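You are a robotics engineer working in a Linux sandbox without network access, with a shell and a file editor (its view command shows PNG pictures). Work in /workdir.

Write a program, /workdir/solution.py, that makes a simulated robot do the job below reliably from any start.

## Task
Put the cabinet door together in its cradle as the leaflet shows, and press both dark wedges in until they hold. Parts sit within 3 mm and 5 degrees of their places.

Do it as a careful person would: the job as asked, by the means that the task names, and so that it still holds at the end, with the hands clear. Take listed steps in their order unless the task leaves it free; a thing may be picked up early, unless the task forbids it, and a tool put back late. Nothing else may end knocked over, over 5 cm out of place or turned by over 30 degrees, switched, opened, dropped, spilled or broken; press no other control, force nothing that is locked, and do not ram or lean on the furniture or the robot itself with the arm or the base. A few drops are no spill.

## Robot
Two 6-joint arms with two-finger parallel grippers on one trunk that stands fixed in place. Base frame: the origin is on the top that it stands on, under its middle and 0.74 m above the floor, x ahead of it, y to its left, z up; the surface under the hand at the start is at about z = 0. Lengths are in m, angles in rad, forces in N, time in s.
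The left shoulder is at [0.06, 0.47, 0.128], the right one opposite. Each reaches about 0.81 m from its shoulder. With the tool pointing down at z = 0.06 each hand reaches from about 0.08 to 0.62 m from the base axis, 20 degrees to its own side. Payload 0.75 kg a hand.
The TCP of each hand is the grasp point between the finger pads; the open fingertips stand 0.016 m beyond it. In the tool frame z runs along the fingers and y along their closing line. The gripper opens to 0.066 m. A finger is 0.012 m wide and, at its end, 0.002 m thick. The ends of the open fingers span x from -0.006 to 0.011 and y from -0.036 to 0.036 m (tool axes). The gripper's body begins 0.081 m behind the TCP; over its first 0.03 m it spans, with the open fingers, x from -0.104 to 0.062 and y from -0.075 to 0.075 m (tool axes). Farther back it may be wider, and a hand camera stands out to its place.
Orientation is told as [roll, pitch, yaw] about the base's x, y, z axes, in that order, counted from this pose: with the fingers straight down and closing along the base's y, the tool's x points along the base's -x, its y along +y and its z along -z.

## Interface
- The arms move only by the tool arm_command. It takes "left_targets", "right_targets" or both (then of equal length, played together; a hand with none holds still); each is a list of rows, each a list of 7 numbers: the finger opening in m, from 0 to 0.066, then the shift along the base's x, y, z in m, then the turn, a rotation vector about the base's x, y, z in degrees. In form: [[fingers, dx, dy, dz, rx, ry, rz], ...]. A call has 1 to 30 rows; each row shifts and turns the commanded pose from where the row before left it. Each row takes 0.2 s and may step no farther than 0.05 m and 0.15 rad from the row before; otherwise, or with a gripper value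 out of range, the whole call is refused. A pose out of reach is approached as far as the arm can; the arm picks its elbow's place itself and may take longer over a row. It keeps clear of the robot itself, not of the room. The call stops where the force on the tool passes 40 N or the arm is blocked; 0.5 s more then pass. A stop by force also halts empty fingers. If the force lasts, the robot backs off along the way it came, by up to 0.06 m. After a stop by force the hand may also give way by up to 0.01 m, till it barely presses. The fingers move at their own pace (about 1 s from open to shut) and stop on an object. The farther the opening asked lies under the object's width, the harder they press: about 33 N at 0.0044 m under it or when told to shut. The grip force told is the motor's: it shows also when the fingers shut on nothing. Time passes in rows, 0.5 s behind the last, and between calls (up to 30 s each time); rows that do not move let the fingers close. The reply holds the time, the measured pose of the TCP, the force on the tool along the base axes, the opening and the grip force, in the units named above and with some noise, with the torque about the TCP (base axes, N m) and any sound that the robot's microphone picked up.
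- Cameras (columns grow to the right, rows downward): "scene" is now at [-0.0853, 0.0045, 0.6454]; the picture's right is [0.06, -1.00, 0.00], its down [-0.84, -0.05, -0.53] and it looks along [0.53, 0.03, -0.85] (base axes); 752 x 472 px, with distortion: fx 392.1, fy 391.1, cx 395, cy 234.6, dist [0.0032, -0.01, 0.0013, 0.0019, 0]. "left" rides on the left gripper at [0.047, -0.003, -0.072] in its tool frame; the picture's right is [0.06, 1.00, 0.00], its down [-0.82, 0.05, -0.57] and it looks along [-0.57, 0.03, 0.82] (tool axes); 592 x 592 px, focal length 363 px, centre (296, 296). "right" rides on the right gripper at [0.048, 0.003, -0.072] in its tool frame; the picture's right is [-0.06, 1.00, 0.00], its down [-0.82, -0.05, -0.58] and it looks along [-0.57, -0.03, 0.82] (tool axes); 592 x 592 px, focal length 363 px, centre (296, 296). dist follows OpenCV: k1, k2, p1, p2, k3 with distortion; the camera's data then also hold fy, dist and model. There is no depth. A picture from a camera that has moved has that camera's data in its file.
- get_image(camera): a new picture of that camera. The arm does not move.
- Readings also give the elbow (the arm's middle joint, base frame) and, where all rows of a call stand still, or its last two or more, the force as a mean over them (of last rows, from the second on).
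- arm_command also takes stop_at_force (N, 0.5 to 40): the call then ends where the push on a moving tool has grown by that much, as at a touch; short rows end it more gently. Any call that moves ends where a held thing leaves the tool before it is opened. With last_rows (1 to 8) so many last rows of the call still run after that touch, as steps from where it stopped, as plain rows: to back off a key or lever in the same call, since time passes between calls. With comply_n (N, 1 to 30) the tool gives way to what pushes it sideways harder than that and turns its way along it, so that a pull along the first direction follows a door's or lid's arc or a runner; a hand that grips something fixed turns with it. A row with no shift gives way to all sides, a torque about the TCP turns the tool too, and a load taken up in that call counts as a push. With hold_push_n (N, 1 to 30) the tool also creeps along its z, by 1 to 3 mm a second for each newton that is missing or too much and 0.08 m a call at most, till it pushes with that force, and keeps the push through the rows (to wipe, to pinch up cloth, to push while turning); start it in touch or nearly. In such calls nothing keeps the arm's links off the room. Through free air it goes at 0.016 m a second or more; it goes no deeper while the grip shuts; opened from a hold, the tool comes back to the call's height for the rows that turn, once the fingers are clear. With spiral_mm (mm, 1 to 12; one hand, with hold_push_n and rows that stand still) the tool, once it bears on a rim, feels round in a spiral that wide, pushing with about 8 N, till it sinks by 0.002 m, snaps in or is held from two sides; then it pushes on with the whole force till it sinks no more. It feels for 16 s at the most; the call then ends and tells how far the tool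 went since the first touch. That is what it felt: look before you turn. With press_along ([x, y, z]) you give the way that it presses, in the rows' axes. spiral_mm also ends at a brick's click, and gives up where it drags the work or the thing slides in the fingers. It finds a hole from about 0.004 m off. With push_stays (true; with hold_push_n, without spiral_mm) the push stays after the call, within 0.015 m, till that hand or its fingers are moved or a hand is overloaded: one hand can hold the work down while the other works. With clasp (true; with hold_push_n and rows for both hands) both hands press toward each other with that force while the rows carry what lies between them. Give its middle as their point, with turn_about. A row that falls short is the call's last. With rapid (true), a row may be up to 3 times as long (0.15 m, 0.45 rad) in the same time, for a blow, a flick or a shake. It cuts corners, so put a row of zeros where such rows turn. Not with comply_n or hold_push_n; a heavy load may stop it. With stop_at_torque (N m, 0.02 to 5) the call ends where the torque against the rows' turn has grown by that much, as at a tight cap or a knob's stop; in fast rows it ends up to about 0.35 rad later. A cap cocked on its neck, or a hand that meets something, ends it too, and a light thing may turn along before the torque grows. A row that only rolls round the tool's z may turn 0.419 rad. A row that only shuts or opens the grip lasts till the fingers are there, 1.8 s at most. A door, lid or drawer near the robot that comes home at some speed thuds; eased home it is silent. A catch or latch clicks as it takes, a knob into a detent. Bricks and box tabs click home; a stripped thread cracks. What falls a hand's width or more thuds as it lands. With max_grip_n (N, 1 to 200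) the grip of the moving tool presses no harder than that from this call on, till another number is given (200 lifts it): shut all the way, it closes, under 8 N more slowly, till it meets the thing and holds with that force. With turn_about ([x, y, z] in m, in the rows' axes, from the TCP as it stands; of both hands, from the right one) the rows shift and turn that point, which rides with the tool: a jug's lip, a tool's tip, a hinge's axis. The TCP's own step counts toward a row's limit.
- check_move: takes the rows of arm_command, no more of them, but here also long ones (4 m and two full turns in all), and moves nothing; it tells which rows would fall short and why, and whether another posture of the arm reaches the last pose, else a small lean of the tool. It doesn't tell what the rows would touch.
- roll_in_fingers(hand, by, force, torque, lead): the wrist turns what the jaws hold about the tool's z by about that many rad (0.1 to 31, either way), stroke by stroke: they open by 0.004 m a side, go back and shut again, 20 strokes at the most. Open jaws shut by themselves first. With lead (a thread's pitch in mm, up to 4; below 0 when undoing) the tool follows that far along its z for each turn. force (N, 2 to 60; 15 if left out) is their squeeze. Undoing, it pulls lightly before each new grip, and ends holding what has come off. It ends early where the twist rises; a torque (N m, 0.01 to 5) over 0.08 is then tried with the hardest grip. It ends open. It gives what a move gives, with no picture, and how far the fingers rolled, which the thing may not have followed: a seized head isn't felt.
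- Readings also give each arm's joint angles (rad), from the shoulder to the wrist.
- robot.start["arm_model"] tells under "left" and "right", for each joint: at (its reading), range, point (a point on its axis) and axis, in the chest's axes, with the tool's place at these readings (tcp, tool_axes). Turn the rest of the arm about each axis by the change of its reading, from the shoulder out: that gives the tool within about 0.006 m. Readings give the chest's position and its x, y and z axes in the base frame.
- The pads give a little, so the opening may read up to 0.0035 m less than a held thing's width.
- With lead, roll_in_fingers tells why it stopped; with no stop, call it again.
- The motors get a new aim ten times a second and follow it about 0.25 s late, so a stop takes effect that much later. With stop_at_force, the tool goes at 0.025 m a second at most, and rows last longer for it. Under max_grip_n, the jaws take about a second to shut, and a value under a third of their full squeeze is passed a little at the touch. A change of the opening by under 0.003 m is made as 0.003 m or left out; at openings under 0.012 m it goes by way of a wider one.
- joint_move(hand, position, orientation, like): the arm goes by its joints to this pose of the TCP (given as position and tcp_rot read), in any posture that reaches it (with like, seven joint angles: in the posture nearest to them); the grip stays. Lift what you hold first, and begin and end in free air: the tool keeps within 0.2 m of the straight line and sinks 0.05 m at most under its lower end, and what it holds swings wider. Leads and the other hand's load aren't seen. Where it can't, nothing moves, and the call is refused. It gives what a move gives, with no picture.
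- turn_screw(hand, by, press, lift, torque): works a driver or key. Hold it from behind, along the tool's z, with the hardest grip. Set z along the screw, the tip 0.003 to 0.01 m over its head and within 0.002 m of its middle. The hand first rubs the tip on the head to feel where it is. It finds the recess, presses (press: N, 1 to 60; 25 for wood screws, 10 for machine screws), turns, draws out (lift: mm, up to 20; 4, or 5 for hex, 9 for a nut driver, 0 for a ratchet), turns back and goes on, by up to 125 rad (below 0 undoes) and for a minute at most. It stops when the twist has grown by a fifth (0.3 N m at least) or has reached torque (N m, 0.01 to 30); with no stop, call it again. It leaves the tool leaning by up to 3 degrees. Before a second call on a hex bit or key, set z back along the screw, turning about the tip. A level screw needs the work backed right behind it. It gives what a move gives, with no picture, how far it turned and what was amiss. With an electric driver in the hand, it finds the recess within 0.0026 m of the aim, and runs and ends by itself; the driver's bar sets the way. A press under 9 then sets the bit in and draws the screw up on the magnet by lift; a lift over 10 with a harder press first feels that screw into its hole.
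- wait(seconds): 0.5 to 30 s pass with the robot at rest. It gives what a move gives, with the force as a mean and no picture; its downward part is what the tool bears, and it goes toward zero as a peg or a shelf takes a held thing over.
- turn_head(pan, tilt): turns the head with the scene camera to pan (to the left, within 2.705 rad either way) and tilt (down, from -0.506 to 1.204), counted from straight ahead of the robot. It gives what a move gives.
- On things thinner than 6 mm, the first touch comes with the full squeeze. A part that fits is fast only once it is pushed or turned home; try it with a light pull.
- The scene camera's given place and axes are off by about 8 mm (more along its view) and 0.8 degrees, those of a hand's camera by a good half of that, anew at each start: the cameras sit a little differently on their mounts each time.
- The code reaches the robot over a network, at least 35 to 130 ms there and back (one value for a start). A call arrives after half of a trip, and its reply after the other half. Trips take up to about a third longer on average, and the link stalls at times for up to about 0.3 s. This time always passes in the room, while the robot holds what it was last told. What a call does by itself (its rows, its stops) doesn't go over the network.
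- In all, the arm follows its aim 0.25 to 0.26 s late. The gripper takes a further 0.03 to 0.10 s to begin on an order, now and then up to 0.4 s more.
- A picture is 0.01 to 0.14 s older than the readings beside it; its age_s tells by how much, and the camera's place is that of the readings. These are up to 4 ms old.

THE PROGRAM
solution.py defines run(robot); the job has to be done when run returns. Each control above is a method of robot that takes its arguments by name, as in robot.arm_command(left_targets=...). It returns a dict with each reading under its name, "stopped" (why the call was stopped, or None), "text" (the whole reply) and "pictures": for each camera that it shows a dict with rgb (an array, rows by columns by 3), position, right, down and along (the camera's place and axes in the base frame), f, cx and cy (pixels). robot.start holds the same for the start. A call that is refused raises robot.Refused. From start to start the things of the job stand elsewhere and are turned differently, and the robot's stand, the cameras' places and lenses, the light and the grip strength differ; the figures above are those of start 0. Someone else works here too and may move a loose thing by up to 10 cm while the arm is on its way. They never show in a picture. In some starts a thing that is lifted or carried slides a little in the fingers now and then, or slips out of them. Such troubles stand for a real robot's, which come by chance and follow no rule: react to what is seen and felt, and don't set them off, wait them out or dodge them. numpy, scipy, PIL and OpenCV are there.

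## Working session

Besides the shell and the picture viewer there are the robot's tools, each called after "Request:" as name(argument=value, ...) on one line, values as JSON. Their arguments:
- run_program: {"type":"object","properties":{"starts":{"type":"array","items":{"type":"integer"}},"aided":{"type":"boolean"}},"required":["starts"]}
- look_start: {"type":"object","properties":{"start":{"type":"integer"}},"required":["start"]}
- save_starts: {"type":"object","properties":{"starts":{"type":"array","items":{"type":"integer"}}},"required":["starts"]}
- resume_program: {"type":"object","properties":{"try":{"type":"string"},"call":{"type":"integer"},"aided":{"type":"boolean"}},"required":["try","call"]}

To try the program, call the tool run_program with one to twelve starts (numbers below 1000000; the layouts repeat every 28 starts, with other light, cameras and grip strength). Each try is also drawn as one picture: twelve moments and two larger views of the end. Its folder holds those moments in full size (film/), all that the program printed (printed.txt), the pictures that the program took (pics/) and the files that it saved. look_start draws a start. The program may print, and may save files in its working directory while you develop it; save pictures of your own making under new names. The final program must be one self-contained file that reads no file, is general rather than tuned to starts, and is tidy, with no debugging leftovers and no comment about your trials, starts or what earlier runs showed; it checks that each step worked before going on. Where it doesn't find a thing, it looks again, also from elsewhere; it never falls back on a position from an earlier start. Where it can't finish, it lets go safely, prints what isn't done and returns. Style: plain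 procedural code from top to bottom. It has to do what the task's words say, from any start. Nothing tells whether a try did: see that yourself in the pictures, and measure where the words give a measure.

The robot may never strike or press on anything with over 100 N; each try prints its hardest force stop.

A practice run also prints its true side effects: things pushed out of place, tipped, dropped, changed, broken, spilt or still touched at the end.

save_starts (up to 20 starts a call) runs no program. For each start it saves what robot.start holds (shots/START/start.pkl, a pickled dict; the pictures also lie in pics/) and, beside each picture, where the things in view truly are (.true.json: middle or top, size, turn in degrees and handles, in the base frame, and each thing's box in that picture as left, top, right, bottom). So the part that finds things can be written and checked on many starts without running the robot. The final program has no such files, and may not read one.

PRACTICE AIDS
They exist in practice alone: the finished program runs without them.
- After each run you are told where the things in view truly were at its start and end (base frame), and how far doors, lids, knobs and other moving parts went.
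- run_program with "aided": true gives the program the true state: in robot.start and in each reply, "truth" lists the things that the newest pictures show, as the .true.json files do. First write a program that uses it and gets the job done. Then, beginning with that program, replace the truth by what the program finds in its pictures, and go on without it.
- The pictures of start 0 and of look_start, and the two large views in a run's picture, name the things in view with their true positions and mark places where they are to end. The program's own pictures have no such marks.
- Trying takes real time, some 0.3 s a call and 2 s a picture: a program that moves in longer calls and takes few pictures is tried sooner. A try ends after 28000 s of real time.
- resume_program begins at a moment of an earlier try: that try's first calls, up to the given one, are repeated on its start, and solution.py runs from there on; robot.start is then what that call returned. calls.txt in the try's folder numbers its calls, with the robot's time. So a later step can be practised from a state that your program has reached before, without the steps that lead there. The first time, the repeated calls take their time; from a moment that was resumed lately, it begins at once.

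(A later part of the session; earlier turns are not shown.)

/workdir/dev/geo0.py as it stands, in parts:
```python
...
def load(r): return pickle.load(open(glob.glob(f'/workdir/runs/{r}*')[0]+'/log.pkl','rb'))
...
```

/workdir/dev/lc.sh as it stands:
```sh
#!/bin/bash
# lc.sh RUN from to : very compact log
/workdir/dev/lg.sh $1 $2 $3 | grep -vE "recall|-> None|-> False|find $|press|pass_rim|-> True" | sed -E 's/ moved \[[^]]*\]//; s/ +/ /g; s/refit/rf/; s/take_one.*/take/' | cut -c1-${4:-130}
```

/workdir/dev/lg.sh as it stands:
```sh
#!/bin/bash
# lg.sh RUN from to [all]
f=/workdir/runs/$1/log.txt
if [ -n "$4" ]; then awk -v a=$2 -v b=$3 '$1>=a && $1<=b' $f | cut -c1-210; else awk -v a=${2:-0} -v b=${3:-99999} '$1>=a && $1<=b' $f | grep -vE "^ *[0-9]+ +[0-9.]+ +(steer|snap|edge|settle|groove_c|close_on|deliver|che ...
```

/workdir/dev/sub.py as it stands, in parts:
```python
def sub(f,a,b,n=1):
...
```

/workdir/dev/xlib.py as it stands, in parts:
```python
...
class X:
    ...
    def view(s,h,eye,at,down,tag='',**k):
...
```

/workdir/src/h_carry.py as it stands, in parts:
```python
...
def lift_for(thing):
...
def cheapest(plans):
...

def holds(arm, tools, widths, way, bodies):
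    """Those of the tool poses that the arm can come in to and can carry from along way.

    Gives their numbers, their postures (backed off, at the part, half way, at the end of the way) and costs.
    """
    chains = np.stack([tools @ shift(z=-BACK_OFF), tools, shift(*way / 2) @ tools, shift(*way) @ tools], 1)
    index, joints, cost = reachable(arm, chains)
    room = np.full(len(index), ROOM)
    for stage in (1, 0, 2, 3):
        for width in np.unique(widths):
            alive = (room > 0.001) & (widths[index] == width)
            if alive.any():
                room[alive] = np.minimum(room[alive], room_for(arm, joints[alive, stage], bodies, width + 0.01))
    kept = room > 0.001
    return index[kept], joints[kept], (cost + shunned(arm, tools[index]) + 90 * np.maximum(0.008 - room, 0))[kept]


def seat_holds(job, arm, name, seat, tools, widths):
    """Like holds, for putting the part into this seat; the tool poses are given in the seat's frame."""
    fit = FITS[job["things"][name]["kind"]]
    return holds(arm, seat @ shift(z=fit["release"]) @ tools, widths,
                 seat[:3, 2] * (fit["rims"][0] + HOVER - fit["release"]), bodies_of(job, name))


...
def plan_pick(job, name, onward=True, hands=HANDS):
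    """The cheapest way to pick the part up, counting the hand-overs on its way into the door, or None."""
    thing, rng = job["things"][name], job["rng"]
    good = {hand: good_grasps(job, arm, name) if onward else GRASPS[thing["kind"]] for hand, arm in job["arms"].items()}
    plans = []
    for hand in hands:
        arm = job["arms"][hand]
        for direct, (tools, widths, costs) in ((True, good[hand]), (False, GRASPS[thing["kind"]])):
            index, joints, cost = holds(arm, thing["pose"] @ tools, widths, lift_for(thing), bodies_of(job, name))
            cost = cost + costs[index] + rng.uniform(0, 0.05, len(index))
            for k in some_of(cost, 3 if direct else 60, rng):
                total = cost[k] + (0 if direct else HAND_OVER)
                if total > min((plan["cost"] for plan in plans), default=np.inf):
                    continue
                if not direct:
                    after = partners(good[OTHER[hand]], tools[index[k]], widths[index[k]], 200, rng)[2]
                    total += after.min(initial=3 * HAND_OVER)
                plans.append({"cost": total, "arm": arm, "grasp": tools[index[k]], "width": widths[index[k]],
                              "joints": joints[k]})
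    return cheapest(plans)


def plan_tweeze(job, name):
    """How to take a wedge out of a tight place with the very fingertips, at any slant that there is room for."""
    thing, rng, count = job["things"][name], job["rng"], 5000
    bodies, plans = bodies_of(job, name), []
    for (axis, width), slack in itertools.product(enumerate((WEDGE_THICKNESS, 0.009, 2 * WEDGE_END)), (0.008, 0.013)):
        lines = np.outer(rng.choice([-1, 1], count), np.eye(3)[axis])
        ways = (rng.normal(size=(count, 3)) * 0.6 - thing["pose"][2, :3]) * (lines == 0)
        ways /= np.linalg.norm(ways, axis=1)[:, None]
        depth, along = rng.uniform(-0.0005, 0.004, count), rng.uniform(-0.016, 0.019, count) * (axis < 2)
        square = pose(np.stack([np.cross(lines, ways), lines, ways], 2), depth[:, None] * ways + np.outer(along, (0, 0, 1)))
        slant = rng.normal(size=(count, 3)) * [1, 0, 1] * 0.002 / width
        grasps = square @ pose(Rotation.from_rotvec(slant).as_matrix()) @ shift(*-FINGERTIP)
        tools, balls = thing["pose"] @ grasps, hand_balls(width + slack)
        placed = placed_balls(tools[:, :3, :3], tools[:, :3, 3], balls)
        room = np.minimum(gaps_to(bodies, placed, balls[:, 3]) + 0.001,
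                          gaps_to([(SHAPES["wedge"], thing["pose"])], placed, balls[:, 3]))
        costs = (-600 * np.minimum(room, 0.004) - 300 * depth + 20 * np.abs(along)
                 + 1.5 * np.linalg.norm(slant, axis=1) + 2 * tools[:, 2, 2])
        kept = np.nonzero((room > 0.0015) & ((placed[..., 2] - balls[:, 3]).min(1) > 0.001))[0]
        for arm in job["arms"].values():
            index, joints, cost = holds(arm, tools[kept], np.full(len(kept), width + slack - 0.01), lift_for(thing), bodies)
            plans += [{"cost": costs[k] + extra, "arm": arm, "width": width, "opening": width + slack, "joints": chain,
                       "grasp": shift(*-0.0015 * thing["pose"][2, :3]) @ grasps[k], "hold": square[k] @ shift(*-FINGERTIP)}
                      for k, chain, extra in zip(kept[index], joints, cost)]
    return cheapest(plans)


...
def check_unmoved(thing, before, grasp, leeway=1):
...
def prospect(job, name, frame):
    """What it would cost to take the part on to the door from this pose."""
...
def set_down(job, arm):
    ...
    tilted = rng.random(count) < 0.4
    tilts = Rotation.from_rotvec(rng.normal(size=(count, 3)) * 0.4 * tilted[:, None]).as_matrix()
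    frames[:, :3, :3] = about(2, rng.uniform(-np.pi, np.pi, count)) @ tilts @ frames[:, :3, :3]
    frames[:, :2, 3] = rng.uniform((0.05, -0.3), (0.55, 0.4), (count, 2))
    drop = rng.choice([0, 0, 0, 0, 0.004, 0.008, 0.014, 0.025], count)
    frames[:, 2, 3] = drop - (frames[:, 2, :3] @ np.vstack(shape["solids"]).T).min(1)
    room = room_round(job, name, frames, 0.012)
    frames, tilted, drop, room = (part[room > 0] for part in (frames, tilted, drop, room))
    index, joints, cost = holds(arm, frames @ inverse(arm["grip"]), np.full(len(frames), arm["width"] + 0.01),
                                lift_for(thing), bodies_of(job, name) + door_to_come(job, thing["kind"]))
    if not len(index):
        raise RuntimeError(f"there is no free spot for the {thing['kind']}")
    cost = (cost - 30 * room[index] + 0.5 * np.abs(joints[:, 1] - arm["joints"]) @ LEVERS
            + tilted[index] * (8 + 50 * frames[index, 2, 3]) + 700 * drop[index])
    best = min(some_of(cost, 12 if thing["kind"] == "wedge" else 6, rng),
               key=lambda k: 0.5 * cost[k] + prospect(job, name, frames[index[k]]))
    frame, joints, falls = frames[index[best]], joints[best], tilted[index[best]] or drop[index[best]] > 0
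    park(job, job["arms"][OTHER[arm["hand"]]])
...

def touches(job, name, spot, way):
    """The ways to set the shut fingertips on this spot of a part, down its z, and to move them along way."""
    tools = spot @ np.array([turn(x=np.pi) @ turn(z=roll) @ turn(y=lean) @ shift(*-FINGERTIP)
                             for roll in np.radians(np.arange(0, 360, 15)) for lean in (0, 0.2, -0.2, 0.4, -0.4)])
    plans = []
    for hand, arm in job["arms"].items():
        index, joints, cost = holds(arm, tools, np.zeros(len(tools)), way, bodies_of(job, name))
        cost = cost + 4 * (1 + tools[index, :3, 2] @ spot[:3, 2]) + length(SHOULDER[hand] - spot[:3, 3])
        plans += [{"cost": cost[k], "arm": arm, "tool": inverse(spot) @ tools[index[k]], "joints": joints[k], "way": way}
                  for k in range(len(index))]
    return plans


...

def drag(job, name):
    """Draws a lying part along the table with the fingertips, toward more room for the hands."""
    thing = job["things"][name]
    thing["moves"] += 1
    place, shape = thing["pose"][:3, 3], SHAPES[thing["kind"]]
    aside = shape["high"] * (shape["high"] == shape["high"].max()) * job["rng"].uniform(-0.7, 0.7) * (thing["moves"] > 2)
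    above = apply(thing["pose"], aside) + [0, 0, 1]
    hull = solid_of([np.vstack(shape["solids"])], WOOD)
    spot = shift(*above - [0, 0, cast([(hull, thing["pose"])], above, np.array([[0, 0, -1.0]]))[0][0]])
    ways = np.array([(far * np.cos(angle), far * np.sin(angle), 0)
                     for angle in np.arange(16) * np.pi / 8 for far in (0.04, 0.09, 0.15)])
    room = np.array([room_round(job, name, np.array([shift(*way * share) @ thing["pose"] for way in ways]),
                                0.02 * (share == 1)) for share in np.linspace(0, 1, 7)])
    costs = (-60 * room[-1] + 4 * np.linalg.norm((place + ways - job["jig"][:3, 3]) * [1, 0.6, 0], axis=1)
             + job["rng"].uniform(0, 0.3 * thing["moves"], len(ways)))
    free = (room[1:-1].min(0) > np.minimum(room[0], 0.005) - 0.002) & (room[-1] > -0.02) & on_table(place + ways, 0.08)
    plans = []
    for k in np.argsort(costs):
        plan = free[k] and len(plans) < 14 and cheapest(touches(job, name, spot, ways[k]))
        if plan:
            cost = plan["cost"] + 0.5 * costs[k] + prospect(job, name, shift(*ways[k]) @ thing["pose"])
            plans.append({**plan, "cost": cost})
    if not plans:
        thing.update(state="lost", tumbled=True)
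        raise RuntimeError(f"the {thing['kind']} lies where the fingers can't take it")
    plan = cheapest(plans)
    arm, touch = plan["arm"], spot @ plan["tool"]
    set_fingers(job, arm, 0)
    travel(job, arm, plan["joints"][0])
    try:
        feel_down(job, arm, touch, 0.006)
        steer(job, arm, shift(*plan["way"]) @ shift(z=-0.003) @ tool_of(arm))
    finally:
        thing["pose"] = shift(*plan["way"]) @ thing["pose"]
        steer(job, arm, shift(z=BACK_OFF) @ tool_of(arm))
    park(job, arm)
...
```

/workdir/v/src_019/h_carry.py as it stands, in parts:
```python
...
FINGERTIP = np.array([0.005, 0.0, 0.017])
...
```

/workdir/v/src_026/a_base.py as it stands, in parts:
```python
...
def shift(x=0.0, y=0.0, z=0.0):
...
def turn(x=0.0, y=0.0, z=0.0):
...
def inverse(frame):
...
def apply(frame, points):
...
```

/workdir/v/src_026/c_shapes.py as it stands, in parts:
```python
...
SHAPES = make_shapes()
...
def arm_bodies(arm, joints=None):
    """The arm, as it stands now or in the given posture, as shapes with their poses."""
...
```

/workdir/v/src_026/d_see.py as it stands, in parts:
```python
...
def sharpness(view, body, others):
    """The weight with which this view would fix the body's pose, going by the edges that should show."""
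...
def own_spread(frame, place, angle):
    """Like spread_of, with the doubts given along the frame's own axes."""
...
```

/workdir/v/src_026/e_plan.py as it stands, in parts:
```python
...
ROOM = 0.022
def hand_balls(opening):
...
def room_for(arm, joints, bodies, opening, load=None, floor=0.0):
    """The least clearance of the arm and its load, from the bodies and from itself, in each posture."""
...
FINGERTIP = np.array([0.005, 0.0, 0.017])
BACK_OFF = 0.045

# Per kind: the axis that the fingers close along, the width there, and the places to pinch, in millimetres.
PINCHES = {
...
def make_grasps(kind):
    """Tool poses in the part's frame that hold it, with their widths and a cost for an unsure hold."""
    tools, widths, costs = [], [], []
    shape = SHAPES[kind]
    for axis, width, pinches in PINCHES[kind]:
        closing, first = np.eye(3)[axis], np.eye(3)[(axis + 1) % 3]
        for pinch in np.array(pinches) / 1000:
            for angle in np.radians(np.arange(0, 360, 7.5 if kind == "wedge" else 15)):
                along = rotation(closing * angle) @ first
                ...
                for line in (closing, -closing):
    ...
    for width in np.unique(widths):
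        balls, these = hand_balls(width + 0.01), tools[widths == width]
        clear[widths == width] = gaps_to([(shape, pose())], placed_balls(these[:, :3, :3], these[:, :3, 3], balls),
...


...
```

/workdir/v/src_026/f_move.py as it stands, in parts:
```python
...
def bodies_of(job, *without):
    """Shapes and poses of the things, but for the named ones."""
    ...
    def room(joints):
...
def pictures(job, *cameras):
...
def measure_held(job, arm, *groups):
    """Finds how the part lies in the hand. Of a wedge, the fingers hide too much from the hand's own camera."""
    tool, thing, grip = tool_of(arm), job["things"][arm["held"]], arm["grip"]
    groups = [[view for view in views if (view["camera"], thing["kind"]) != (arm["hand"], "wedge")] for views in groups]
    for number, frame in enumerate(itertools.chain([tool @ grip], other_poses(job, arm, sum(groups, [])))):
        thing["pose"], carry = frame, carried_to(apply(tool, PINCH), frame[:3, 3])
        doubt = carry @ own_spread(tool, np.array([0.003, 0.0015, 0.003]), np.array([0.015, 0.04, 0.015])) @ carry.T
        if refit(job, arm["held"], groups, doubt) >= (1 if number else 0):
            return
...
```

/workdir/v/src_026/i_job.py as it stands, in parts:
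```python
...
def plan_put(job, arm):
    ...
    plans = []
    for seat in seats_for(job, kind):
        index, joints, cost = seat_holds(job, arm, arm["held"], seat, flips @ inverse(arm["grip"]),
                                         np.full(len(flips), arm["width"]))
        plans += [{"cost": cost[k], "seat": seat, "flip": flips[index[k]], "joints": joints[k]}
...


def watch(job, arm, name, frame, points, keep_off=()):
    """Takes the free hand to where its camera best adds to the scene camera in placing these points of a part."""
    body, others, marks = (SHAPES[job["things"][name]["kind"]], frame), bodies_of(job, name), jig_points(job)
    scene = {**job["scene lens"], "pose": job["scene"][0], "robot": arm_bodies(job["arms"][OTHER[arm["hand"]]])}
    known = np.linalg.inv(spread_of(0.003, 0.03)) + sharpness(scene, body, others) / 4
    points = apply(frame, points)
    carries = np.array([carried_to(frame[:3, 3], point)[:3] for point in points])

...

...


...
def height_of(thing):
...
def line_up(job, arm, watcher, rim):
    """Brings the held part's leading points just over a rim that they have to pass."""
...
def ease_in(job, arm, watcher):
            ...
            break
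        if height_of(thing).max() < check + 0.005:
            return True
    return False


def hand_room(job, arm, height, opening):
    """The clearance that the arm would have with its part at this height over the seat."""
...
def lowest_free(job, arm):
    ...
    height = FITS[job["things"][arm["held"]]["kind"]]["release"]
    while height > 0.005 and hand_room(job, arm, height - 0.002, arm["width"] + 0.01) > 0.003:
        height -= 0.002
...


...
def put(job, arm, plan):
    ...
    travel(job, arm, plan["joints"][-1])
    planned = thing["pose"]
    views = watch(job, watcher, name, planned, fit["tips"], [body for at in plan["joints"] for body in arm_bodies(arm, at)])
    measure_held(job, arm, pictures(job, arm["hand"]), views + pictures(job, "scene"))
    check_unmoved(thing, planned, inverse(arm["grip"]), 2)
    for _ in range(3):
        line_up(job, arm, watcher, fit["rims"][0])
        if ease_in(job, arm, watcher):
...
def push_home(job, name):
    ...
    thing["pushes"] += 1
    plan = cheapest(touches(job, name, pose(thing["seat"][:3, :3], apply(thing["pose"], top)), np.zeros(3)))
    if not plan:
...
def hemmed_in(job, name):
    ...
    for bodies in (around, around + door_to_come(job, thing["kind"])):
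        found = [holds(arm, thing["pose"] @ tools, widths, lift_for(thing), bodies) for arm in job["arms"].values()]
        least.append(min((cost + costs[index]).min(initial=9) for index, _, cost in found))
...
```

```bash
cd /workdir; dev/lc.sh 026_start151 150 470 150 | grep -v "wiggle\|-> \[" | head -70; grep -l "rail can't be found" runs/02[2356]_start*/printed.txt
```

```text
150 rf rail 2 1 149:s0.71 w0.57 n35 150:s0.93 w0.53 n68 [468.79 394.19 72.5 ]
157 rf rail 2 1 157:s0.89 w0.58 n68 [168.47 -75.95 432.17]
161 rf rail 2 1 161:s0.85 w0.57 n89 [127.22 36.93 419.17]
161 hand_over to right cly ap[0.3 0. 1. ] pin[ 0 0 -32]
166 rf rail 2 1 165:s0.78 w0.67 n20 166:s0.81 w0.55 n56 [213.55 22.58 386.72]
174 rf rail 2 1 174:s0.89 w0.74 n25 [213.73 21.38 384.07]
181 -> width 0.0445
186 rf rail 2 1 185:s0.77 w0.62 n41 186:s0.74 w0.61 n32 [215. 22.41 382.31]
189 put rail 2 right seat [ 312.44 -124.32 117. ] cost 0.0
205 rf rail 2 1 203:s0.72 w0.48 n44 201:s0.90 w0.61 n219 seat [0.8 -1.7 56.4|-0.1 -0.1 -0.6]
214 rf rail 2 1 213:s0.89 w0.59 n198 seat [-1.3 0.2 49.0|0.1 -0.8 -0.5]
220 rf rail 2 1 219:s0.84 w0.59 n188 seat [-1.4 -1.1 44.1|0.3 0.7 -1.1]
225 rf rail 2 1 224:s0.83 w0.60 n184 seat [-1.9 -0.8 44.6|0.2 1.4 -1.0]
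230 rf rail 2 1 229:s0.83 w0.60 n181 seat [-1.9 -0.5 44.3|0.3 1.3 -1.1]
235 rf rail 2 1 234:s0.84 w0.59 n176 seat [-2.8 -1.0 44.1|0.4 1.0 -1.0]
240 rf rail 2 1 239:s0.78 w0.57 n173 seat [-2.3 -1.1 43.9|-0.0 1.9 -1.1]
250 rf rail 2 1 249:s0.77 w0.54 n179 seat [-1.3 0.8 47.5|0.3 -0.6 -0.6]
257 rf rail 2 1 256:s0.81 w0.57 n174 seat [-0.5 -1.2 43.1|0.3 0.3 -1.1]
262 rf rail 2 1 261:s0.82 w0.57 n173 seat [-0.7 -1.1 43.3|0.2 0.2 -0.9]
267 rf rail 2 1 266:s0.83 w0.57 n171 seat [-0.7 -1.1 43.4|0.3 0.2 -1.0]
272 rf rail 2 1 271:s0.78 w0.55 n168 seat [-1.0 -1.4 43.5|0.5 0.1 -1.2]
277 rf rail 2 1 276:s0.73 w0.52 n167 seat [-0.4 -0.9 43.9|0.3 0.7 -0.3]
286 rf rail 2 1 285:s0.77 w0.55 n115 seat [-0.2 1.3 49.6|-0.6 -0.6 -0.1]
294 rf rail 2 1 293:s0.74 w0.53 n117 seat [-1.1 -0.3 49.5|-0.2 1.1 -0.8]
302 rf rail 2 1 301:s0.76 w0.56 n115 seat [0.3 1.3 47.8|-0.4 0.7 -0.5]
310 rf rail 2 1 309:s0.78 w0.55 n107 seat [1.8 -0.6 46.3|-0.6 0.4 -3.3]
316 rf rail 2 1 315:s0.68 w0.49 n89 seat [-1.8 0.4 43.9|0.5 0.0 -0.7]
321 rf rail 2 1 320:s0.67 w0.45 n160 seat [-2.3 0.1 44.1|0.4 -0.2 -0.7]
326 rf rail 2 1 325:s0.65 w0.46 n89 seat [-1.7 0.1 44.1|0.2 0.1 -0.8]
331 rf rail 2 1 330:s0.68 w0.45 n160 seat [-1.6 -1.0 44.2|0.2 0.1 -1.0]
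336 rf rail 2 1 335:s0.68 w0.45 n162 seat [-0.9 -1.0 44.1|-0.1 0.5 -1.0]
337 TROUBLE the end rail doesn't go in
337 put rail 2 right seat [ 312.44 -124.32 117. ] cost 0.8
351 rf rail 2 1 349:s0.41 w0.27 n71 347:s0.74 w0.49 n105 seat [0.1 -3.4 54.1|-0.7 0.0 -0.6]
359 rf rail 2 1 358:s0.73 w0.52 n106 seat [-0.0 1.0 45.3|-0.6 1.6 -0.0]
367 rf rail 2 1 366:s0.65 w0.49 n97 seat [0.9 1.8 48.1|-0.8 -0.2 0.1]
375 rf rail 2 1 374:s0.72 w0.51 n111 seat [-1.0 1.6 46.0|-0.7 1.4 -0.2]
383 rf rail 2 1 382:s0.53 w0.44 n99 seat [1.2 2.5 48.0|-0.3 -0.2 -0.1]
391 rf rail 2 1 390:s0.74 w0.58 n82 seat [3.6 -0.2 43.2|0.1 -0.5 19.4]
401 rf rail 2 1 400:s0.89 w0.67 n90 seat [-0.2 1.0 48.7|0.4 -0.6 0.3]
409 rf rail 2 1 408:s0.89 w0.67 n89 seat [-1.2 0.2 48.1|0.3 -0.4 0.6]
420 rf rail 2 1 419:s0.89 w0.54 n58 seat [-0.8 0.3 0.0|-0.1 -0.3 -0.2]
426 rf rail 2 1 424:s0.92 w0.57 n179 seat [0.7 0.0 -0.7|0.1 0.1 0.0]
435 take
435 pick rail 1 left cly ap[ 1. -0. -0.3] pin[-4 0 0] cost 0.6
440 rf rail 1 1 439:s0.81 w0.65 n23 440:s0.95 w0.63 n114 [474.44 110.22 8.98]
450 -> width 0.0445
454 rf rail 1 1 453:s0.00 w0.00 n0 454:s0.90 w0.71 n78 [472.83 112.56 71.25]
459 rf rail 1 1 459:s0.83 w0.54 n100 [141.37 -4.44 398.24]
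463 rf rail 1 1 463:s0.75 w0.55 n101 [124.34 39.23 400.18]
463 hand_over to right clx ap[0. 0.5 0.9] pin[ 0 0 -16]
468 rf rail 1 1 467:s0.72 w0.57 n58 468:s0.91 w0.61 n64 [208.99 146.66 368.31]
runs/023_start113/printed.txt
```

```bash
cd /workdir; export OMP_NUM_THREADS=1 OPENBLAS_NUM_THREADS=1; dev/lg.sh 026_start151 205 232 a | cut -c1-150; python dev/ov.py 026_start151 "rail 2" 213 219 239 276 325 382
```

```text
 205  244.6    snap scene s0.92 n103 [0.0 0.0 -0.0|0.0 0.0 -0.0] 
 205  244.6    refit rail 2 1 203:s0.72 w0.48 n44 201:s0.90 w0.61 n219 moved [0.1 -0.5 -1.3|0.1 -0.0 -0.5] seat [0.8 -1.7 56.4|-0.1 -0.1 -0.6]
 205  244.6    settle 
 206  246.4     steer r [-0.8 1.8 -8.4|0.1 0.1 0.6] miss [1.6 -0.2 -3.5|-0.3 0.1 -0.2] F [-1. -2.  0.]
 207  247.4     edge [[1.4, -0.9, -3.4]] -> [[-0.1, -0.4, -4.8]] F [ 3.  2. -1.]
 208  248.4     edge [[-0.1, -0.4, -4.8]] -> [[-0.3, 0.1, -2.3]] F [3. 4. 0.]
 209  249.4     edge [[-0.3, 0.1, -2.3]] -> [[-0.6, -0.4, -1.4]] F [4. 3. 0.]
 210  250.5     edge [[-0.6, -0.4, -1.4]] -> [[-0.7, 1.0, 1.3]] F [3. 4. 0.]
 211  251.5     edge [[-0.7, 1.0, 1.3]] -> [[-0.4, 0.5, 0.2]] F [-2. -1.  0.]
 211  251.5     -> 0.7
 213  252.6    snap left s0.92 n227 [-0.2 0.1 0.3|0.0 0.1 0.0] 
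 214  252.6    snap scene s0.92 n102 [0.0 0.0 -0.0|0.0 -0.0 -0.0] 
 214  252.6    refit rail 2 1 213:s0.89 w0.59 n198 moved [-0.2 0.2 1.0|-0.0 -0.4 -0.7] seat [-1.3 0.2 49.0|0.1 -0.8 -0.5]
 214  252.6    lower 
 215  254.3     edge [[0.1, 0.5, 5.0]] -> [[-0.8, -0.6, 0.7]] F [-3. -2.  0.]
 216  255.3     edge [[-0.8, -0.6, 5.0]] -> [[0.0, -0.5, 4.6]] F [-2. -3.  6.]
 216  255.3     wiggle 39.7
 217  259.6      -> [44.03]
 219  260.7    snap left s0.93 n228 [-0.2 0.1 0.3|0.1 0.0 -0.0] 
 220  260.7    snap scene s0.93 n102 [0.0 0.0 -0.0|0.0 -0.0 -0.0] 
 220  260.7    refit rail 2 1 219:s0.84 w0.59 n188 moved [-1.3 0.4 0.1|-0.0 1.1 -1.1] seat [-1.4 -1.1 44.1|0.3 0.7 -1.1]
 220  260.7    lower 
 221  262.4     edge [[-2.8, -0.5, 5.0]] -> [[-2.4, -0.0, 4.9]] F [ 1.  1. 11.]
 221  262.4     wiggle 39.1
 222  266.6      -> [44.36]
 224  267.7    snap left s0.93 n227 [-0.1 0.3 0.3|0.1 -0.0 -0.0] 
 225  267.7    snap scene s0.92 n102 [0.0 0.0 -0.0|-0.0 -0.0 -0.0] 
 225  267.7    refit rail 2 1 224:s0.83 w0.60 n184 moved [-1.9 -0.1 0.2|-0.3 1.9 -1.0] seat [-1.9 -0.8 44.6|0.2 1.4 -1.0]
 225  267.7    lower 
 226  269.4     edge [[-4.5, -0.4, 5.0]] -> [[-3.5, -0.5, 4.5]] F [ 0. -2. 12.]
 226  269.4     wiggle 39.7
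 227  273.6      -> [43.9]
 229  274.8    snap left s0.94 n226 [0.0 0.1 0.3|0.1 -0.0 0.0] 
 230  274.8    snap scene s0.93 n102 [0.0 0.0 -0.0|0.0 0.0 -0.0] 
 230  274.8    refit rail 2 1 229:s0.83 w0.60 n181 moved [-1.2 0.1 0.4|-0.1 1.7 -0.9] seat [-1.9 -0.5 44.3|0.3 1.3 -1.1]
 230  274.8    lower 
 231  276.7     edge [[-4.4, 0.1, 5.0]] -> [[-2.1, 0.5, 4.9]] F [-0. -1. 10.]
 231  276.7     wiggle 39.3
 232  280.9      -> [43.95]
```

View /workdir/v/a.png

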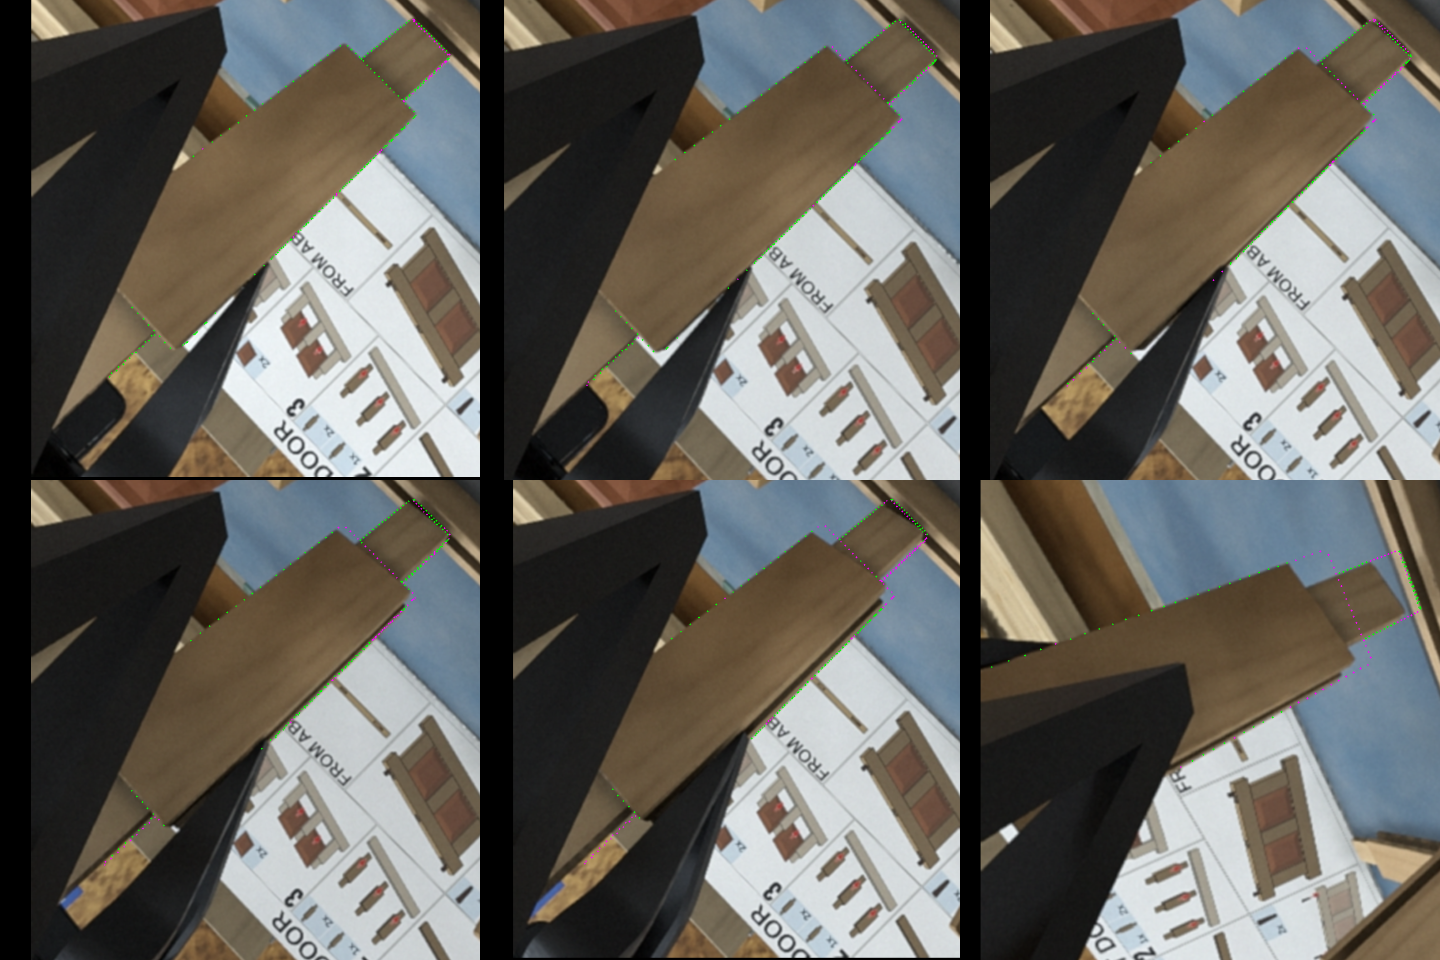

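```bash
cd /workdir; for r in 114 118 123 125; do for a in $(grep "STOPPED.*force" runs/023_start$r/log.txt | awk '{print $1}' | head -2); do echo "== $r $a"; dev/lg.sh 023_start$r $((a-22)) $a a | grep -vE "snap|edge|refit|settle|-> " | tail -5 | cut -c1-150; done; done
```

```text
== 114 1053
1044 1227.4    feel_down 
1045 1228.9      steer r [18.0 -4.3 -33.0|0.6 -0.6 0.7] miss [-0.7 -0.4 -2.4|-0.4 0.6 0.2] F [0. 1. 0.]
1051 1234.5     steer r [-0.6 0.1 -5.0|-0.4 0.2 0.3] miss [1.4 0.2 1.6|-0.1 -0.6 0.3] F [-4. -1. 17.]
1052 1235.3     steer r [-1.4 -0.2 -4.9|0.1 0.6 -0.3] miss [1.7 0.3 4.5|0.0 -0.7 -0.0] F [-8. -2. 27.]
1053 1237.2    STOPPED arm_command stopped in row 7 (right hand): the force on the tool passed its limit at 53 N (the readings are from after the stop
== 118 887
 878 1016.2    feel_down 
 879 1017.8      steer r [17.9 -0.2 -35.4|0.4 -0.0 0.1] miss [-0.4 -1.3 -1.7|0.0 -0.1 -0.1] F [-0.  1.  2.]
 885 1023.4     steer r [-0.1 0.1 -4.9|-0.6 0.2 -0.3] miss [0.0 0.3 0.9|0.1 -0.3 0.2] F [-7. -5. 13.]
 886 1024.1     steer r [-0.0 -0.3 -4.9|-0.1 0.3 -0.2] miss [-0.0 0.5 4.6|0.1 -0.4 0.0] F [-17.  -8.  31.]
 887 1026.4    STOPPED arm_command stopped in row 9 (right hand): the force on the tool passed its limit at 42 N (the readings are from after the stop
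== 118 947
 938 1106.8    feel_down 
 939 1108.3      steer r [17.0 1.0 -35.2|0.2 -0.2 -0.0] miss [-0.2 -0.9 -1.0|-0.1 -0.2 -0.3] F [-0.  1.  1.]
 945 1114.0     steer r [-0.6 0.2 -5.0|-0.7 -0.0 0.3] miss [0.5 -0.9 0.4|0.0 0.0 -0.2] F [-3. -3. 10.]
 946 1114.7     steer r [-0.5 0.9 -5.0|-0.0 -0.0 0.2] miss [0.4 -0.7 4.5|-0.0 -0.7 -0.2] F [-11.  -9.  29.]
 947 1117.1    STOPPED arm_command stopped in row 9 (right hand): the force on the tool passed its limit at 41 N (the readings are from after the stop
== 123 689
 687  775.5   REFUSED joint_move it found no way there; nothing moved
 689  777.9   STOPPED joint_move stopped (right hand): the force on the tool passed its limit at 59 N (the readings are from after the stop); the comm
 689  777.9  TROUBLE a move was stopped: stopped (right hand): the force on the tool passed its limit at 59 N (the readings are from after the stop); 
 689  777.9  deliver 
 689  777.9   set_down 
== 123 690
 690  786.9    STOPPED joint_move stopped (right hand): the force on the tool passed its limit at 55 N (the readings are from after the stop); the com
 690  786.9  TROUBLE a move was stopped: stopped (right hand): the force on the tool passed its limit at 55 N (the readings are from after the stop); 
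 690  786.9  deliver 
 690  786.9   set_down 
 690  786.9    REFUSED joint_move it found no way there; nothing moved
== 125 499
 496  612.2     steer r [-0.9 -0.1 -5.0|0.1 -0.1 -0.0] miss [-0.2 -0.3 0.1|-0.0 -0.0 0.1] F [1. 1. 1.]
 497  613.1     steer r [0.2 0.3 -5.0|0.0 0.0 -0.1] miss [-0.1 -0.0 2.0|0.5 -0.2 -0.1] F [  1. -11.  15.]
 498  613.9     steer r [0.1 0.0 -4.9|-0.5 0.2 0.1] miss [1.1 0.5 4.5|1.2 -0.0 -0.2] F [ -3. -17.  21.]
 499  615.0    STOPPED arm_command stopped in row 3 (right hand): the force on the tool passed its limit at 42 N (the readings are from after the stop
 499  615.0  TROUBLE a move was stopped: stopped in row 3 (right hand): the force on the tool passed its limit at 42 N (the readings are from after th
== 125 523
 520  643.4     steer r [-1.0 -0.6 -5.0|-0.1 -0.3 0.2] miss [0.2 -0.8 -1.1|-0.1 0.1 -0.1] F [0. 1. 1.]
 521  644.2     steer r [-0.2 0.8 -5.0|0.1 -0.1 0.1] miss [0.9 -0.5 3.2|0.3 -0.2 -0.4] F [ -0. -12.  15.]
 522  645.2     steer r [-0.9 0.5 -4.9|-0.3 0.2 0.4] miss [0.9 1.1 4.9|1.3 -0.3 0.0] F [ -1. -18.  21.]
 523  646.3    STOPPED arm_command stopped in row 3 (right hand): the force on the tool passed its limit at 40 N (the readings are from after the stop
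 523  646.3  TROUBLE a move was stopped: stopped in row 3 (right hand): the force on the tool passed its limit at 40 N (the readings are from after th
```

```bash
cd /workdir; export OMP_NUM_THREADS=1 OPENBLAS_NUM_THREADS=1; dev/lg.sh 026_start149 917 928 a | grep -v "snap" | cut -c1-150; dev/lg.sh 026_start149 989 1004 a | grep -v "snap" | cut -c1-150; python dev/spot.py 026_start149,686,696,273,-272,4 026_start149,982,989,273,-272,4 026_start149,1023,1032,273,-272,4
```

```text
 917 1057.8  take_one ['wedge 2']
 917 1057.8   plan_tweeze wedge 2
 917 1057.8    -> None
 917 1057.8   drag wedge 2
 920 1079.5    feel_down 
 920 1079.5     settle 
 921 1081.1      steer r [-2.6 -1.1 -44.4|-0.5 0.3 0.0] miss [-0.2 0.0 -1.2|-0.2 -0.0 0.1] F [-0.  0.  1.]
 922 1082.1      edge [[-0.2, -0.0, -1.2]] -> [[-0.2, -0.1, -0.1]] F [ 1.  1. -2.]
 922 1082.1      -> 0.3
 923 1082.9     steer r [0.3 0.1 -5.0|0.1 0.1 -0.0] miss [0.4 -0.4 -0.1|0.1 -0.0 0.1] F [0. 1. 1.]
 924 1083.8     steer r [-0.4 0.4 -5.0|-0.1 0.0 -0.1] miss [0.7 -0.2 4.7|0.2 -0.1 0.1] F [-2. -2. 16.]
 924 1083.8     -> [ 273.61 -270.54    6.19]
 925 1087.6    steer r [0.0 -150.0 -3.0|0.0 0.0 0.0] miss [-0.5 0.1 0.1|-0.2 -0.5 0.0] F [ 2.  2. -1.]
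 926 1089.2    steer r [0.0 0.0 45.0|0.0 0.0 0.0] miss [-0.6 -1.2 0.5|0.2 0.2 0.1] F [-0.  0. -2.]
 989 1171.5   refit wedge 2 1 986:s0.93 w0.57 n88 moved [-0.2 0.1 0.5|-0.8 2.0 -0.1] seat [35.2 144.4 -212.4|81.5 60.8 -80.5]
 989 1171.5   plan_tweeze wedge 2
 989 1171.5    -> None
 989 1171.5   drag wedge 2
 992 1191.6    feel_down 
 992 1191.6     settle 
 993 1193.3      steer r [-2.9 -1.2 -45.1|-0.6 0.7 0.0] miss [-1.2 -0.2 -1.6|-0.2 -0.0 0.1] F [1. 1. 0.]
 994 1194.3      edge [[-1.2, -0.3, -1.6]] -> [[-1.8, -1.5, -0.3]] F [ 0.  2. -2.]
 995 1195.3      edge [[-1.8, -1.5, -0.3]] -> [[1.7, 0.4, 1.0]] F [ 2.  1. -0.]
 996 1196.3      edge [[1.7, 0.4, 1.0]] -> [[-0.6, -1.2, -2.2]] F [-1. -0.  1.]
 997 1197.4      edge [[-0.6, -1.2, -2.2]] -> [[0.3, 0.7, 2.2]] F [ 2.  1. -1.]
 998 1198.4      edge [[0.3, 0.7, 2.2]] -> [[-0.4, 0.4, 0.0]] F [1. 0. 2.]
 998 1198.4      -> 0.6
 999 1199.2     steer r [0.6 -0.3 -5.0|-0.2 0.4 0.0] miss [0.9 -0.2 0.7|0.2 -0.1 -0.0] F [1. 0. 1.]
1000 1200.0     steer r [-0.9 0.2 -5.0|-0.2 0.1 0.0] miss [0.6 -0.3 3.3|0.1 0.1 -0.0] F [-2. -2. 18.]
1001 1200.8     steer r [-0.6 0.3 -5.0|-0.1 -0.1 0.0] miss [0.8 -0.0 5.0|-0.1 -0.3 0.1] F [-3. -5. 24.]
1001 1200.8     -> [ 274.28 -277.15    5.79]
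1002 1204.6    steer r [0.0 -150.0 -3.0|0.0 0.0 0.0] miss [-0.1 -0.4 0.6|-0.0 -0.6 -0.2] F [ 2. -0. -1.]
1003 1206.2    steer r [0.0 0.0 45.0|0.0 0.0 0.0] miss [-0.3 -0.6 0.5|0.2 0.2 0.4] F [-0. -0. -2.]
```

View /workdir/v/a.png

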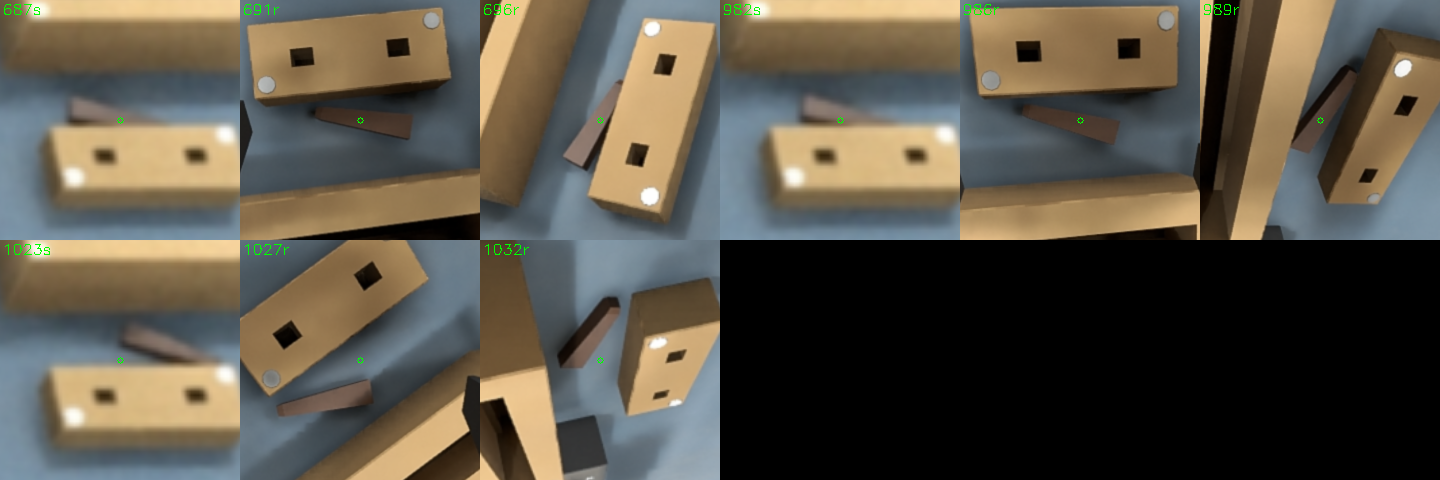

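```bash
cd /workdir; export OMP_NUM_THREADS=1 OPENBLAS_NUM_THREADS=1; python - <<'E'
exec(open('dev/sub.py').read())
sub('src/h_carry.py','''def touches(job, name, spot, way):
    """The ways to set the shut fingertips on this spot of a part, down its z, and to move them along way."""
    tools = spot @ np.array([turn(x=np.pi) @ turn(z=roll) @ turn(y=lean) @ shift(*-FINGERTIP)
                             for roll in np.radians(np.arange(0, 360, 15)) for lean in (0, 0.2, -0.2, 0.4, -0.4)])
    plans = []
    for hand, arm in job["arms"].items():
        index, joints, cost = holds(arm, tools, np.zeros(len(tools)), way, bodies_of(job, name))
''','''def pointing(leans):
    """Tool poses with the fingertips at the origin, pointing down but for these leans about the tool's x and y."""
    return np.array([turn(x=np.pi) @ turn(z=roll) @ turn(*lean) @ shift(*-FINGERTIP)
                     for roll in np.radians(np.arange(0, 360, 15)) for lean in leans])


STEEP = pointing([(0, lean) for lean in (0, 0.2, -0.2, 0.4, -0.4)])
SLANTED = pointing(list(itertools.product((0, 0.4, -0.4), (0, 0.3, -0.3, 0.6, -0.6, 0.9, -0.9))))


def touches(job, name, spot, way, stances):
    """The ways to set the shut fingertips on this spot of a part, and to move them along way."""
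    tools, plans = spot @ stances, []
    for hand, arm in job["arms"].items():
        index, joints, cost = holds(arm, tools, np.full(len(tools), -0.006), way, bodies_of(job, name))
''')
sub('src/h_carry.py','''        plans += [{"cost": cost[k], "arm": arm, "tool": inverse(spot) @ tools[index[k]], "joints": joints[k], "way": way}
''','''        plans += [{"cost": cost[k], "arm": arm, "tool": stances[index[k]], "joints": joints[k], "way": way}
''')
sub('src/h_carry.py','''def drag(job, name):
    """Draws a lying part along the table with the fingertips, toward more room for the hands."""
    thing = job["things"][name]
    thing["moves"] += 1
    place, shape = thing["pose"][:3, 3], SHAPES[thing["kind"]]
    aside = shape["high"] * (shape["high"] == shape["high"].max()) * job["rng"].uniform(-0.7, 0.7) * (thing["moves"] > 2)
    above = apply(thing["pose"], aside) + [0, 0, 1]
''','''def plan_drag(job, name, share):
    """How to draw a lying part toward more room, by a spot this share of the way from its middle to its end; or None."""
    thing = job["things"][name]
    place, shape = thing["pose"][:3, 3], SHAPES[thing["kind"]]
    above = apply(thing["pose"], share * shape["high"] * (shape["high"] == shape["high"].max())) + [0, 0, 1]
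''')
sub('src/h_carry.py','''cheapest(touches(job, name, spot, ways[k]))
        if plan:
            cost = plan["cost"] + 0.5 * costs[k] + prospect(job, name, shift(*ways[k]) @ thing["pose"])
            plans.append({**plan, "cost": cost})
    if not plans:
        thing.update(state="lost", tumbled=True)
        raise RuntimeError(f"the {thing['kind']} lies where the fingers can't take it")
    plan = cheapest(plans)
    arm, touch = plan["arm"], spot @ plan["tool"]
''','''cheapest(touches(job, name, spot, ways[k], SLANTED))
        if plan:
            cost = plan["cost"] + 0.5 * costs[k] + prospect(job, name, shift(*ways[k]) @ thing["pose"])
            plans.append({**plan, "cost": cost, "tool": spot @ plan["tool"]})
    return cheapest(plans)


def drag(job, name):
    """Draws a lying part along the table with the fingertips."""
    thing = job["things"][name]
    thing["moves"] += 1
    shares = job["rng"].permutation([0, -0.65, 0.65]) if thing["moves"] > 2 else (0, -0.65, 0.65)
    plan = next(filter(None, (plan_drag(job, name, share) for share in shares)), None)
    if not plan:
        thing.update(state="lost", tumbled=True)
        raise RuntimeError(f"the {thing['kind']} lies where the fingers can't take it")
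    arm, touch = plan["arm"], plan["tool"]
''')
sub('src/i_job.py','apply(thing["pose"], top)), np.zeros(3)))','apply(thing["pose"], top)), np.zeros(3), STEEP))')
sub('src/i_job.py','''        if height_of(thing).max() < check + 0.005:
            return True
    return False
''','''        if height_of(thing).max() < check + 0.005:
            return True
        if height_of(thing).min() > rims[0] - 0.0015:
            line_up(job, arm, watcher, rims[0])
    return False
''')
sub('src/i_job.py','''def watch(job, arm, name, frame, points, keep_off=()):
    """Takes the free hand to where its camera best adds to the scene camera in placing these points of a part."""
''','''def watch(job, arm, name, frame, points, keep_off, earlier=()):
    """Takes the free hand to where its camera best adds to the scene camera and earlier views in placing a part."""
''')
sub('src/i_job.py','+ sharpness(scene, body, others) / 4\n','+ sum(sharpness(view, body, others) for view in (scene, *earlier)) / 4\n')
sub('src/i_job.py','''    planned = thing["pose"]
    views = watch(job, watcher, name, planned, fit["tips"], [body for at in plan["joints"] for body in arm_bodies(arm, at)])
    measure_held(job, arm, pictures(job, arm["hand"]), views + pictures(job, "scene"))
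    check_unmoved(thing, planned, inverse(arm["grip"]), 2)
    for _ in range(3):
        line_up''','''    swept, views = [body for at in plan["joints"] for body in arm_bodies(arm, at)], []
    for _ in range(3):
        planned = thing["pose"]
        views = watch(job, watcher, name, planned, fit["tips"], swept, views)
        measure_held(job, arm, pictures(job, arm["hand"]), views + pictures(job, "scene"))
        check_unmoved(thing, planned, inverse(arm["grip"]), 2)
        line_up''')
sub('src/f_move.py','''        doubt = carry @ own_spread(tool, np.array([0.003, 0.0015, 0.003]), np.array([0.015, 0.04, 0.015])) @ carry.T
''','''        doubt = carry @ own_spread(tool, np.array([0.003, 0.0015, 0.003]), np.array([twist, 0.04, twist])) @ carry.T
''')
sub('src/f_move.py','''    groups = [[view for view in views if (view["camera"], thing["kind"])''','''    twist = 0.025 if arm["width"] > 0.03 else 0.015
    groups = [[view for view in views if (view["camera"], thing["kind"])''')
E
cat > dev/gap2.py <<'E'
exec(open('/workdir/dev/ov.py').read().split("if __name__")[0])
job=pickle.load(open('/workdir/runs/026_start151/ck_1124.pkl','rb'));name='wedge 1'
for s in (0,-.65,.65):
    t=time.time();p=plan_drag(job,name,s);print(s,p and (p['cost'],p['way'],p['tool'][:3,2],p['arm']['hand']),time.time()-t)
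E
python dev/gap2.py; grep -n "def watch" -A22 src/i_job.py | head -30
```

```text
0 (np.float64(3.2258145889623373), array([-0.15,  0.  ,  0.  ]), array([ 0.647,  0.129, -0.751]), 'right') 4.841741323471069
-0.65 (np.float64(2.255706096370381), array([-0.15,  0.  ,  0.  ]), array([ 0.476, -0.057, -0.878]), 'right') 4.718762397766113
0.65 None 0.441791296005249
17:def watch(job, arm, name, frame, points, keep_off, earlier=()):
18-    """Takes the free hand to where its camera best adds to the scene camera and earlier views in placing a part."""
19-    body, others, marks = (SHAPES[job["things"][name]["kind"]], frame), bodies_of(job, name), jig_points(job)
20-    scene = {**job["scene lens"], "pose": job["scene"][0], "robot": arm_bodies(job["arms"][OTHER[arm["hand"]]])}
21-    known = np.linalg.inv(spread_of(0.003, 0.03)) + sum(sharpness(view, body, others) for view in (scene, *earlier)) / 4
22-    points = apply(frame, points)
23-    carries = np.array([carried_to(frame[:3, 3], point)[:3] for point in points])
24-
25-    def liking(view, joints):
26-        doubt = carries @ np.linalg.inv(known + sharpness(view, body, others)) @ np.swapaxes(carries, 1, 2)
27-        blur = np.einsum("nii,i->", doubt, [1, 1, 0.2]) / len(points) + 0.0002 ** 2
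28-        return 0.5 * showing(view, marks, bodies_of(job)).mean() - 0.6 * np.log(blur)
29-
30-    around = np.vstack([points + offset for offset in job["rng"].normal(size=(16, 3)) * [0.006, 0.008, 0.006]])
31-    for near in 0.4 * np.ptp(around, axis=0).max() + np.array([0.13, 0.22, 0.33]):
32-        views = look_at(job, arm, around + [0, 0, 0.012], (near, near + 0.11), liking, [name], keep_off)
33-        if views:
34-            break
35-    return views
36-
37-
38-def tips_of(thing):
39-    """How far each of the part's leading points is from its place in the door, along the seat's axes."""
```

```bash
cd /workdir; export OMP_NUM_THREADS=1 OPENBLAS_NUM_THREADS=1; python - <<'E'
exec(open('dev/sub.py').read())
f='src/h_carry.py'
sub(f,'''def holds(arm, tools, widths, way, bodies):
    """Those of the tool poses that the arm can come in to and can carry from along way.
''','''def holds(arm, tools, openings, way, bodies):
    """Those of the tool poses that the arm can come in to, with these openings, and can carry from along way.
''')
sub(f,'''    room = np.full(len(index), ROOM)
    for stage in (1, 0, 2, 3):
        for width in np.unique(widths):
            alive = (room > 0.001) & (widths[index] == width)
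            if alive.any():
                room[alive] = np.minimum(room[alive], room_for(arm, joints[alive, stage], bodies, width + 0.01))
''','''    room, openings = np.full(len(index), ROOM), np.broadcast_to(openings, len(tools))[index]
    for stage in (1, 0, 2, 3):
        for opening in np.unique(openings):
            alive = (room > 0.001) & (openings == opening)
            if alive.any():
                room[alive] = np.minimum(room[alive], room_for(arm, joints[alive, stage], bodies, opening))
''')
sub(f,'shift(z=fit["release"]) @ tools, widths,\n','shift(z=fit["release"]) @ tools, widths + SLACK,\n')
sub(f,'holds(arm, thing["pose"] @ tools, widths, lift_for(thing), bodies_of(job, name))','holds(arm, thing["pose"] @ tools, widths + SLACK, lift_for(thing), bodies_of(job, name))')
sub(f,'np.full(len(kept), width + slack - 0.01), lift_for','width + slack, lift_for')
sub(f,'np.full(len(frames), arm["width"] + 0.01),\n                                lift_for','arm["width"] + 2 * SLACK,\n                                lift_for')
sub(f,'np.full(len(tools), -0.006), way','0.004, way')
sub('src/i_job.py','holds(arm, thing["pose"] @ tools, widths, lift_for(thing), bodies)','holds(arm, thing["pose"] @ tools, widths + SLACK, lift_for(thing), bodies)')
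sub('src/i_job.py','''flips @ inverse(arm["grip"]),
                                         np.full(len(flips), arm["width"]))''','''flips @ inverse(arm["grip"]), arm["width"])''')
sub('src/i_job.py','arm["width"] + 0.01) > 0.003','arm["width"] + SLACK) > 0.003')
sub('src/e_plan.py','BACK_OFF = 0.045\n','BACK_OFF = 0.045\nSLACK = 0.01            # how much wider than a part the fingers must be able to open\n')
sub('src/e_plan.py','hand_balls(width + 0.01), tools','hand_balls(width + SLACK), tools')
E
grep -n "holds(" src/*.py | cut -c1-170; dev/fk.sh "3 9" "24 27" 2>&1 | tail -5; python dev/gap2.py
```

```text
src/h_carry.py:46:def holds(arm, tools, openings, way, bodies):
src/h_carry.py:63:def seat_holds(job, arm, name, seat, tools, widths):
src/h_carry.py:66:    return holds(arm, seat @ shift(z=fit["release"]) @ tools, widths + SLACK,
src/h_carry.py:76:        index, _, cost = seat_holds(job, arm, name, seat, tools, widths)
src/h_carry.py:107:            index, joints, cost = holds(arm, thing["pose"] @ tools, widths + SLACK, lift_for(thing), bodies_of(job, name))
src/h_carry.py:141:            index, joints, cost = holds(arm, tools[kept], width + slack, lift_for(thing), bodies)
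src/h_carry.py:324:    index, joints, cost = holds(arm, frames @ inverse(arm["grip"]), arm["width"] + 2 * SLACK,
src/h_carry.py:452:        index, joints, cost = holds(arm, tools, 0.004, way, bodies_of(job, name))
src/i_job.py:9:        index, joints, cost = seat_holds(job, arm, arm["held"], seat, flips @ inverse(arm["grip"]), arm["width"])
src/i_job.py:252:        found = [holds(arm, thing["pose"] @ tools, widths + SLACK, lift_for(thing), bodies) for arm in job["arms"].values()]
    _put(job,arm,plan)
    ~~~~^^^^^^^^^^^^^^
  File "/workdir/src/i_job.py", line 160, in put
    views = watch(job, watcher, name, planned, fit["tips"], swept, views)
TypeError: watch() takes 6 positional arguments but 7 were given
0 (np.float64(3.2258145889623373), array([-0.15,  0.  ,  0.  ]), array([ 0.647,  0.129, -0.751]), 'right') 4.109483003616333
-0.65 (np.float64(2.255706096370381), array([-0.15,  0.  ,  0.  ]), array([ 0.476, -0.057, -0.878]), 'right') 5.14120078086853
0.65 None 0.48032069206237793
```

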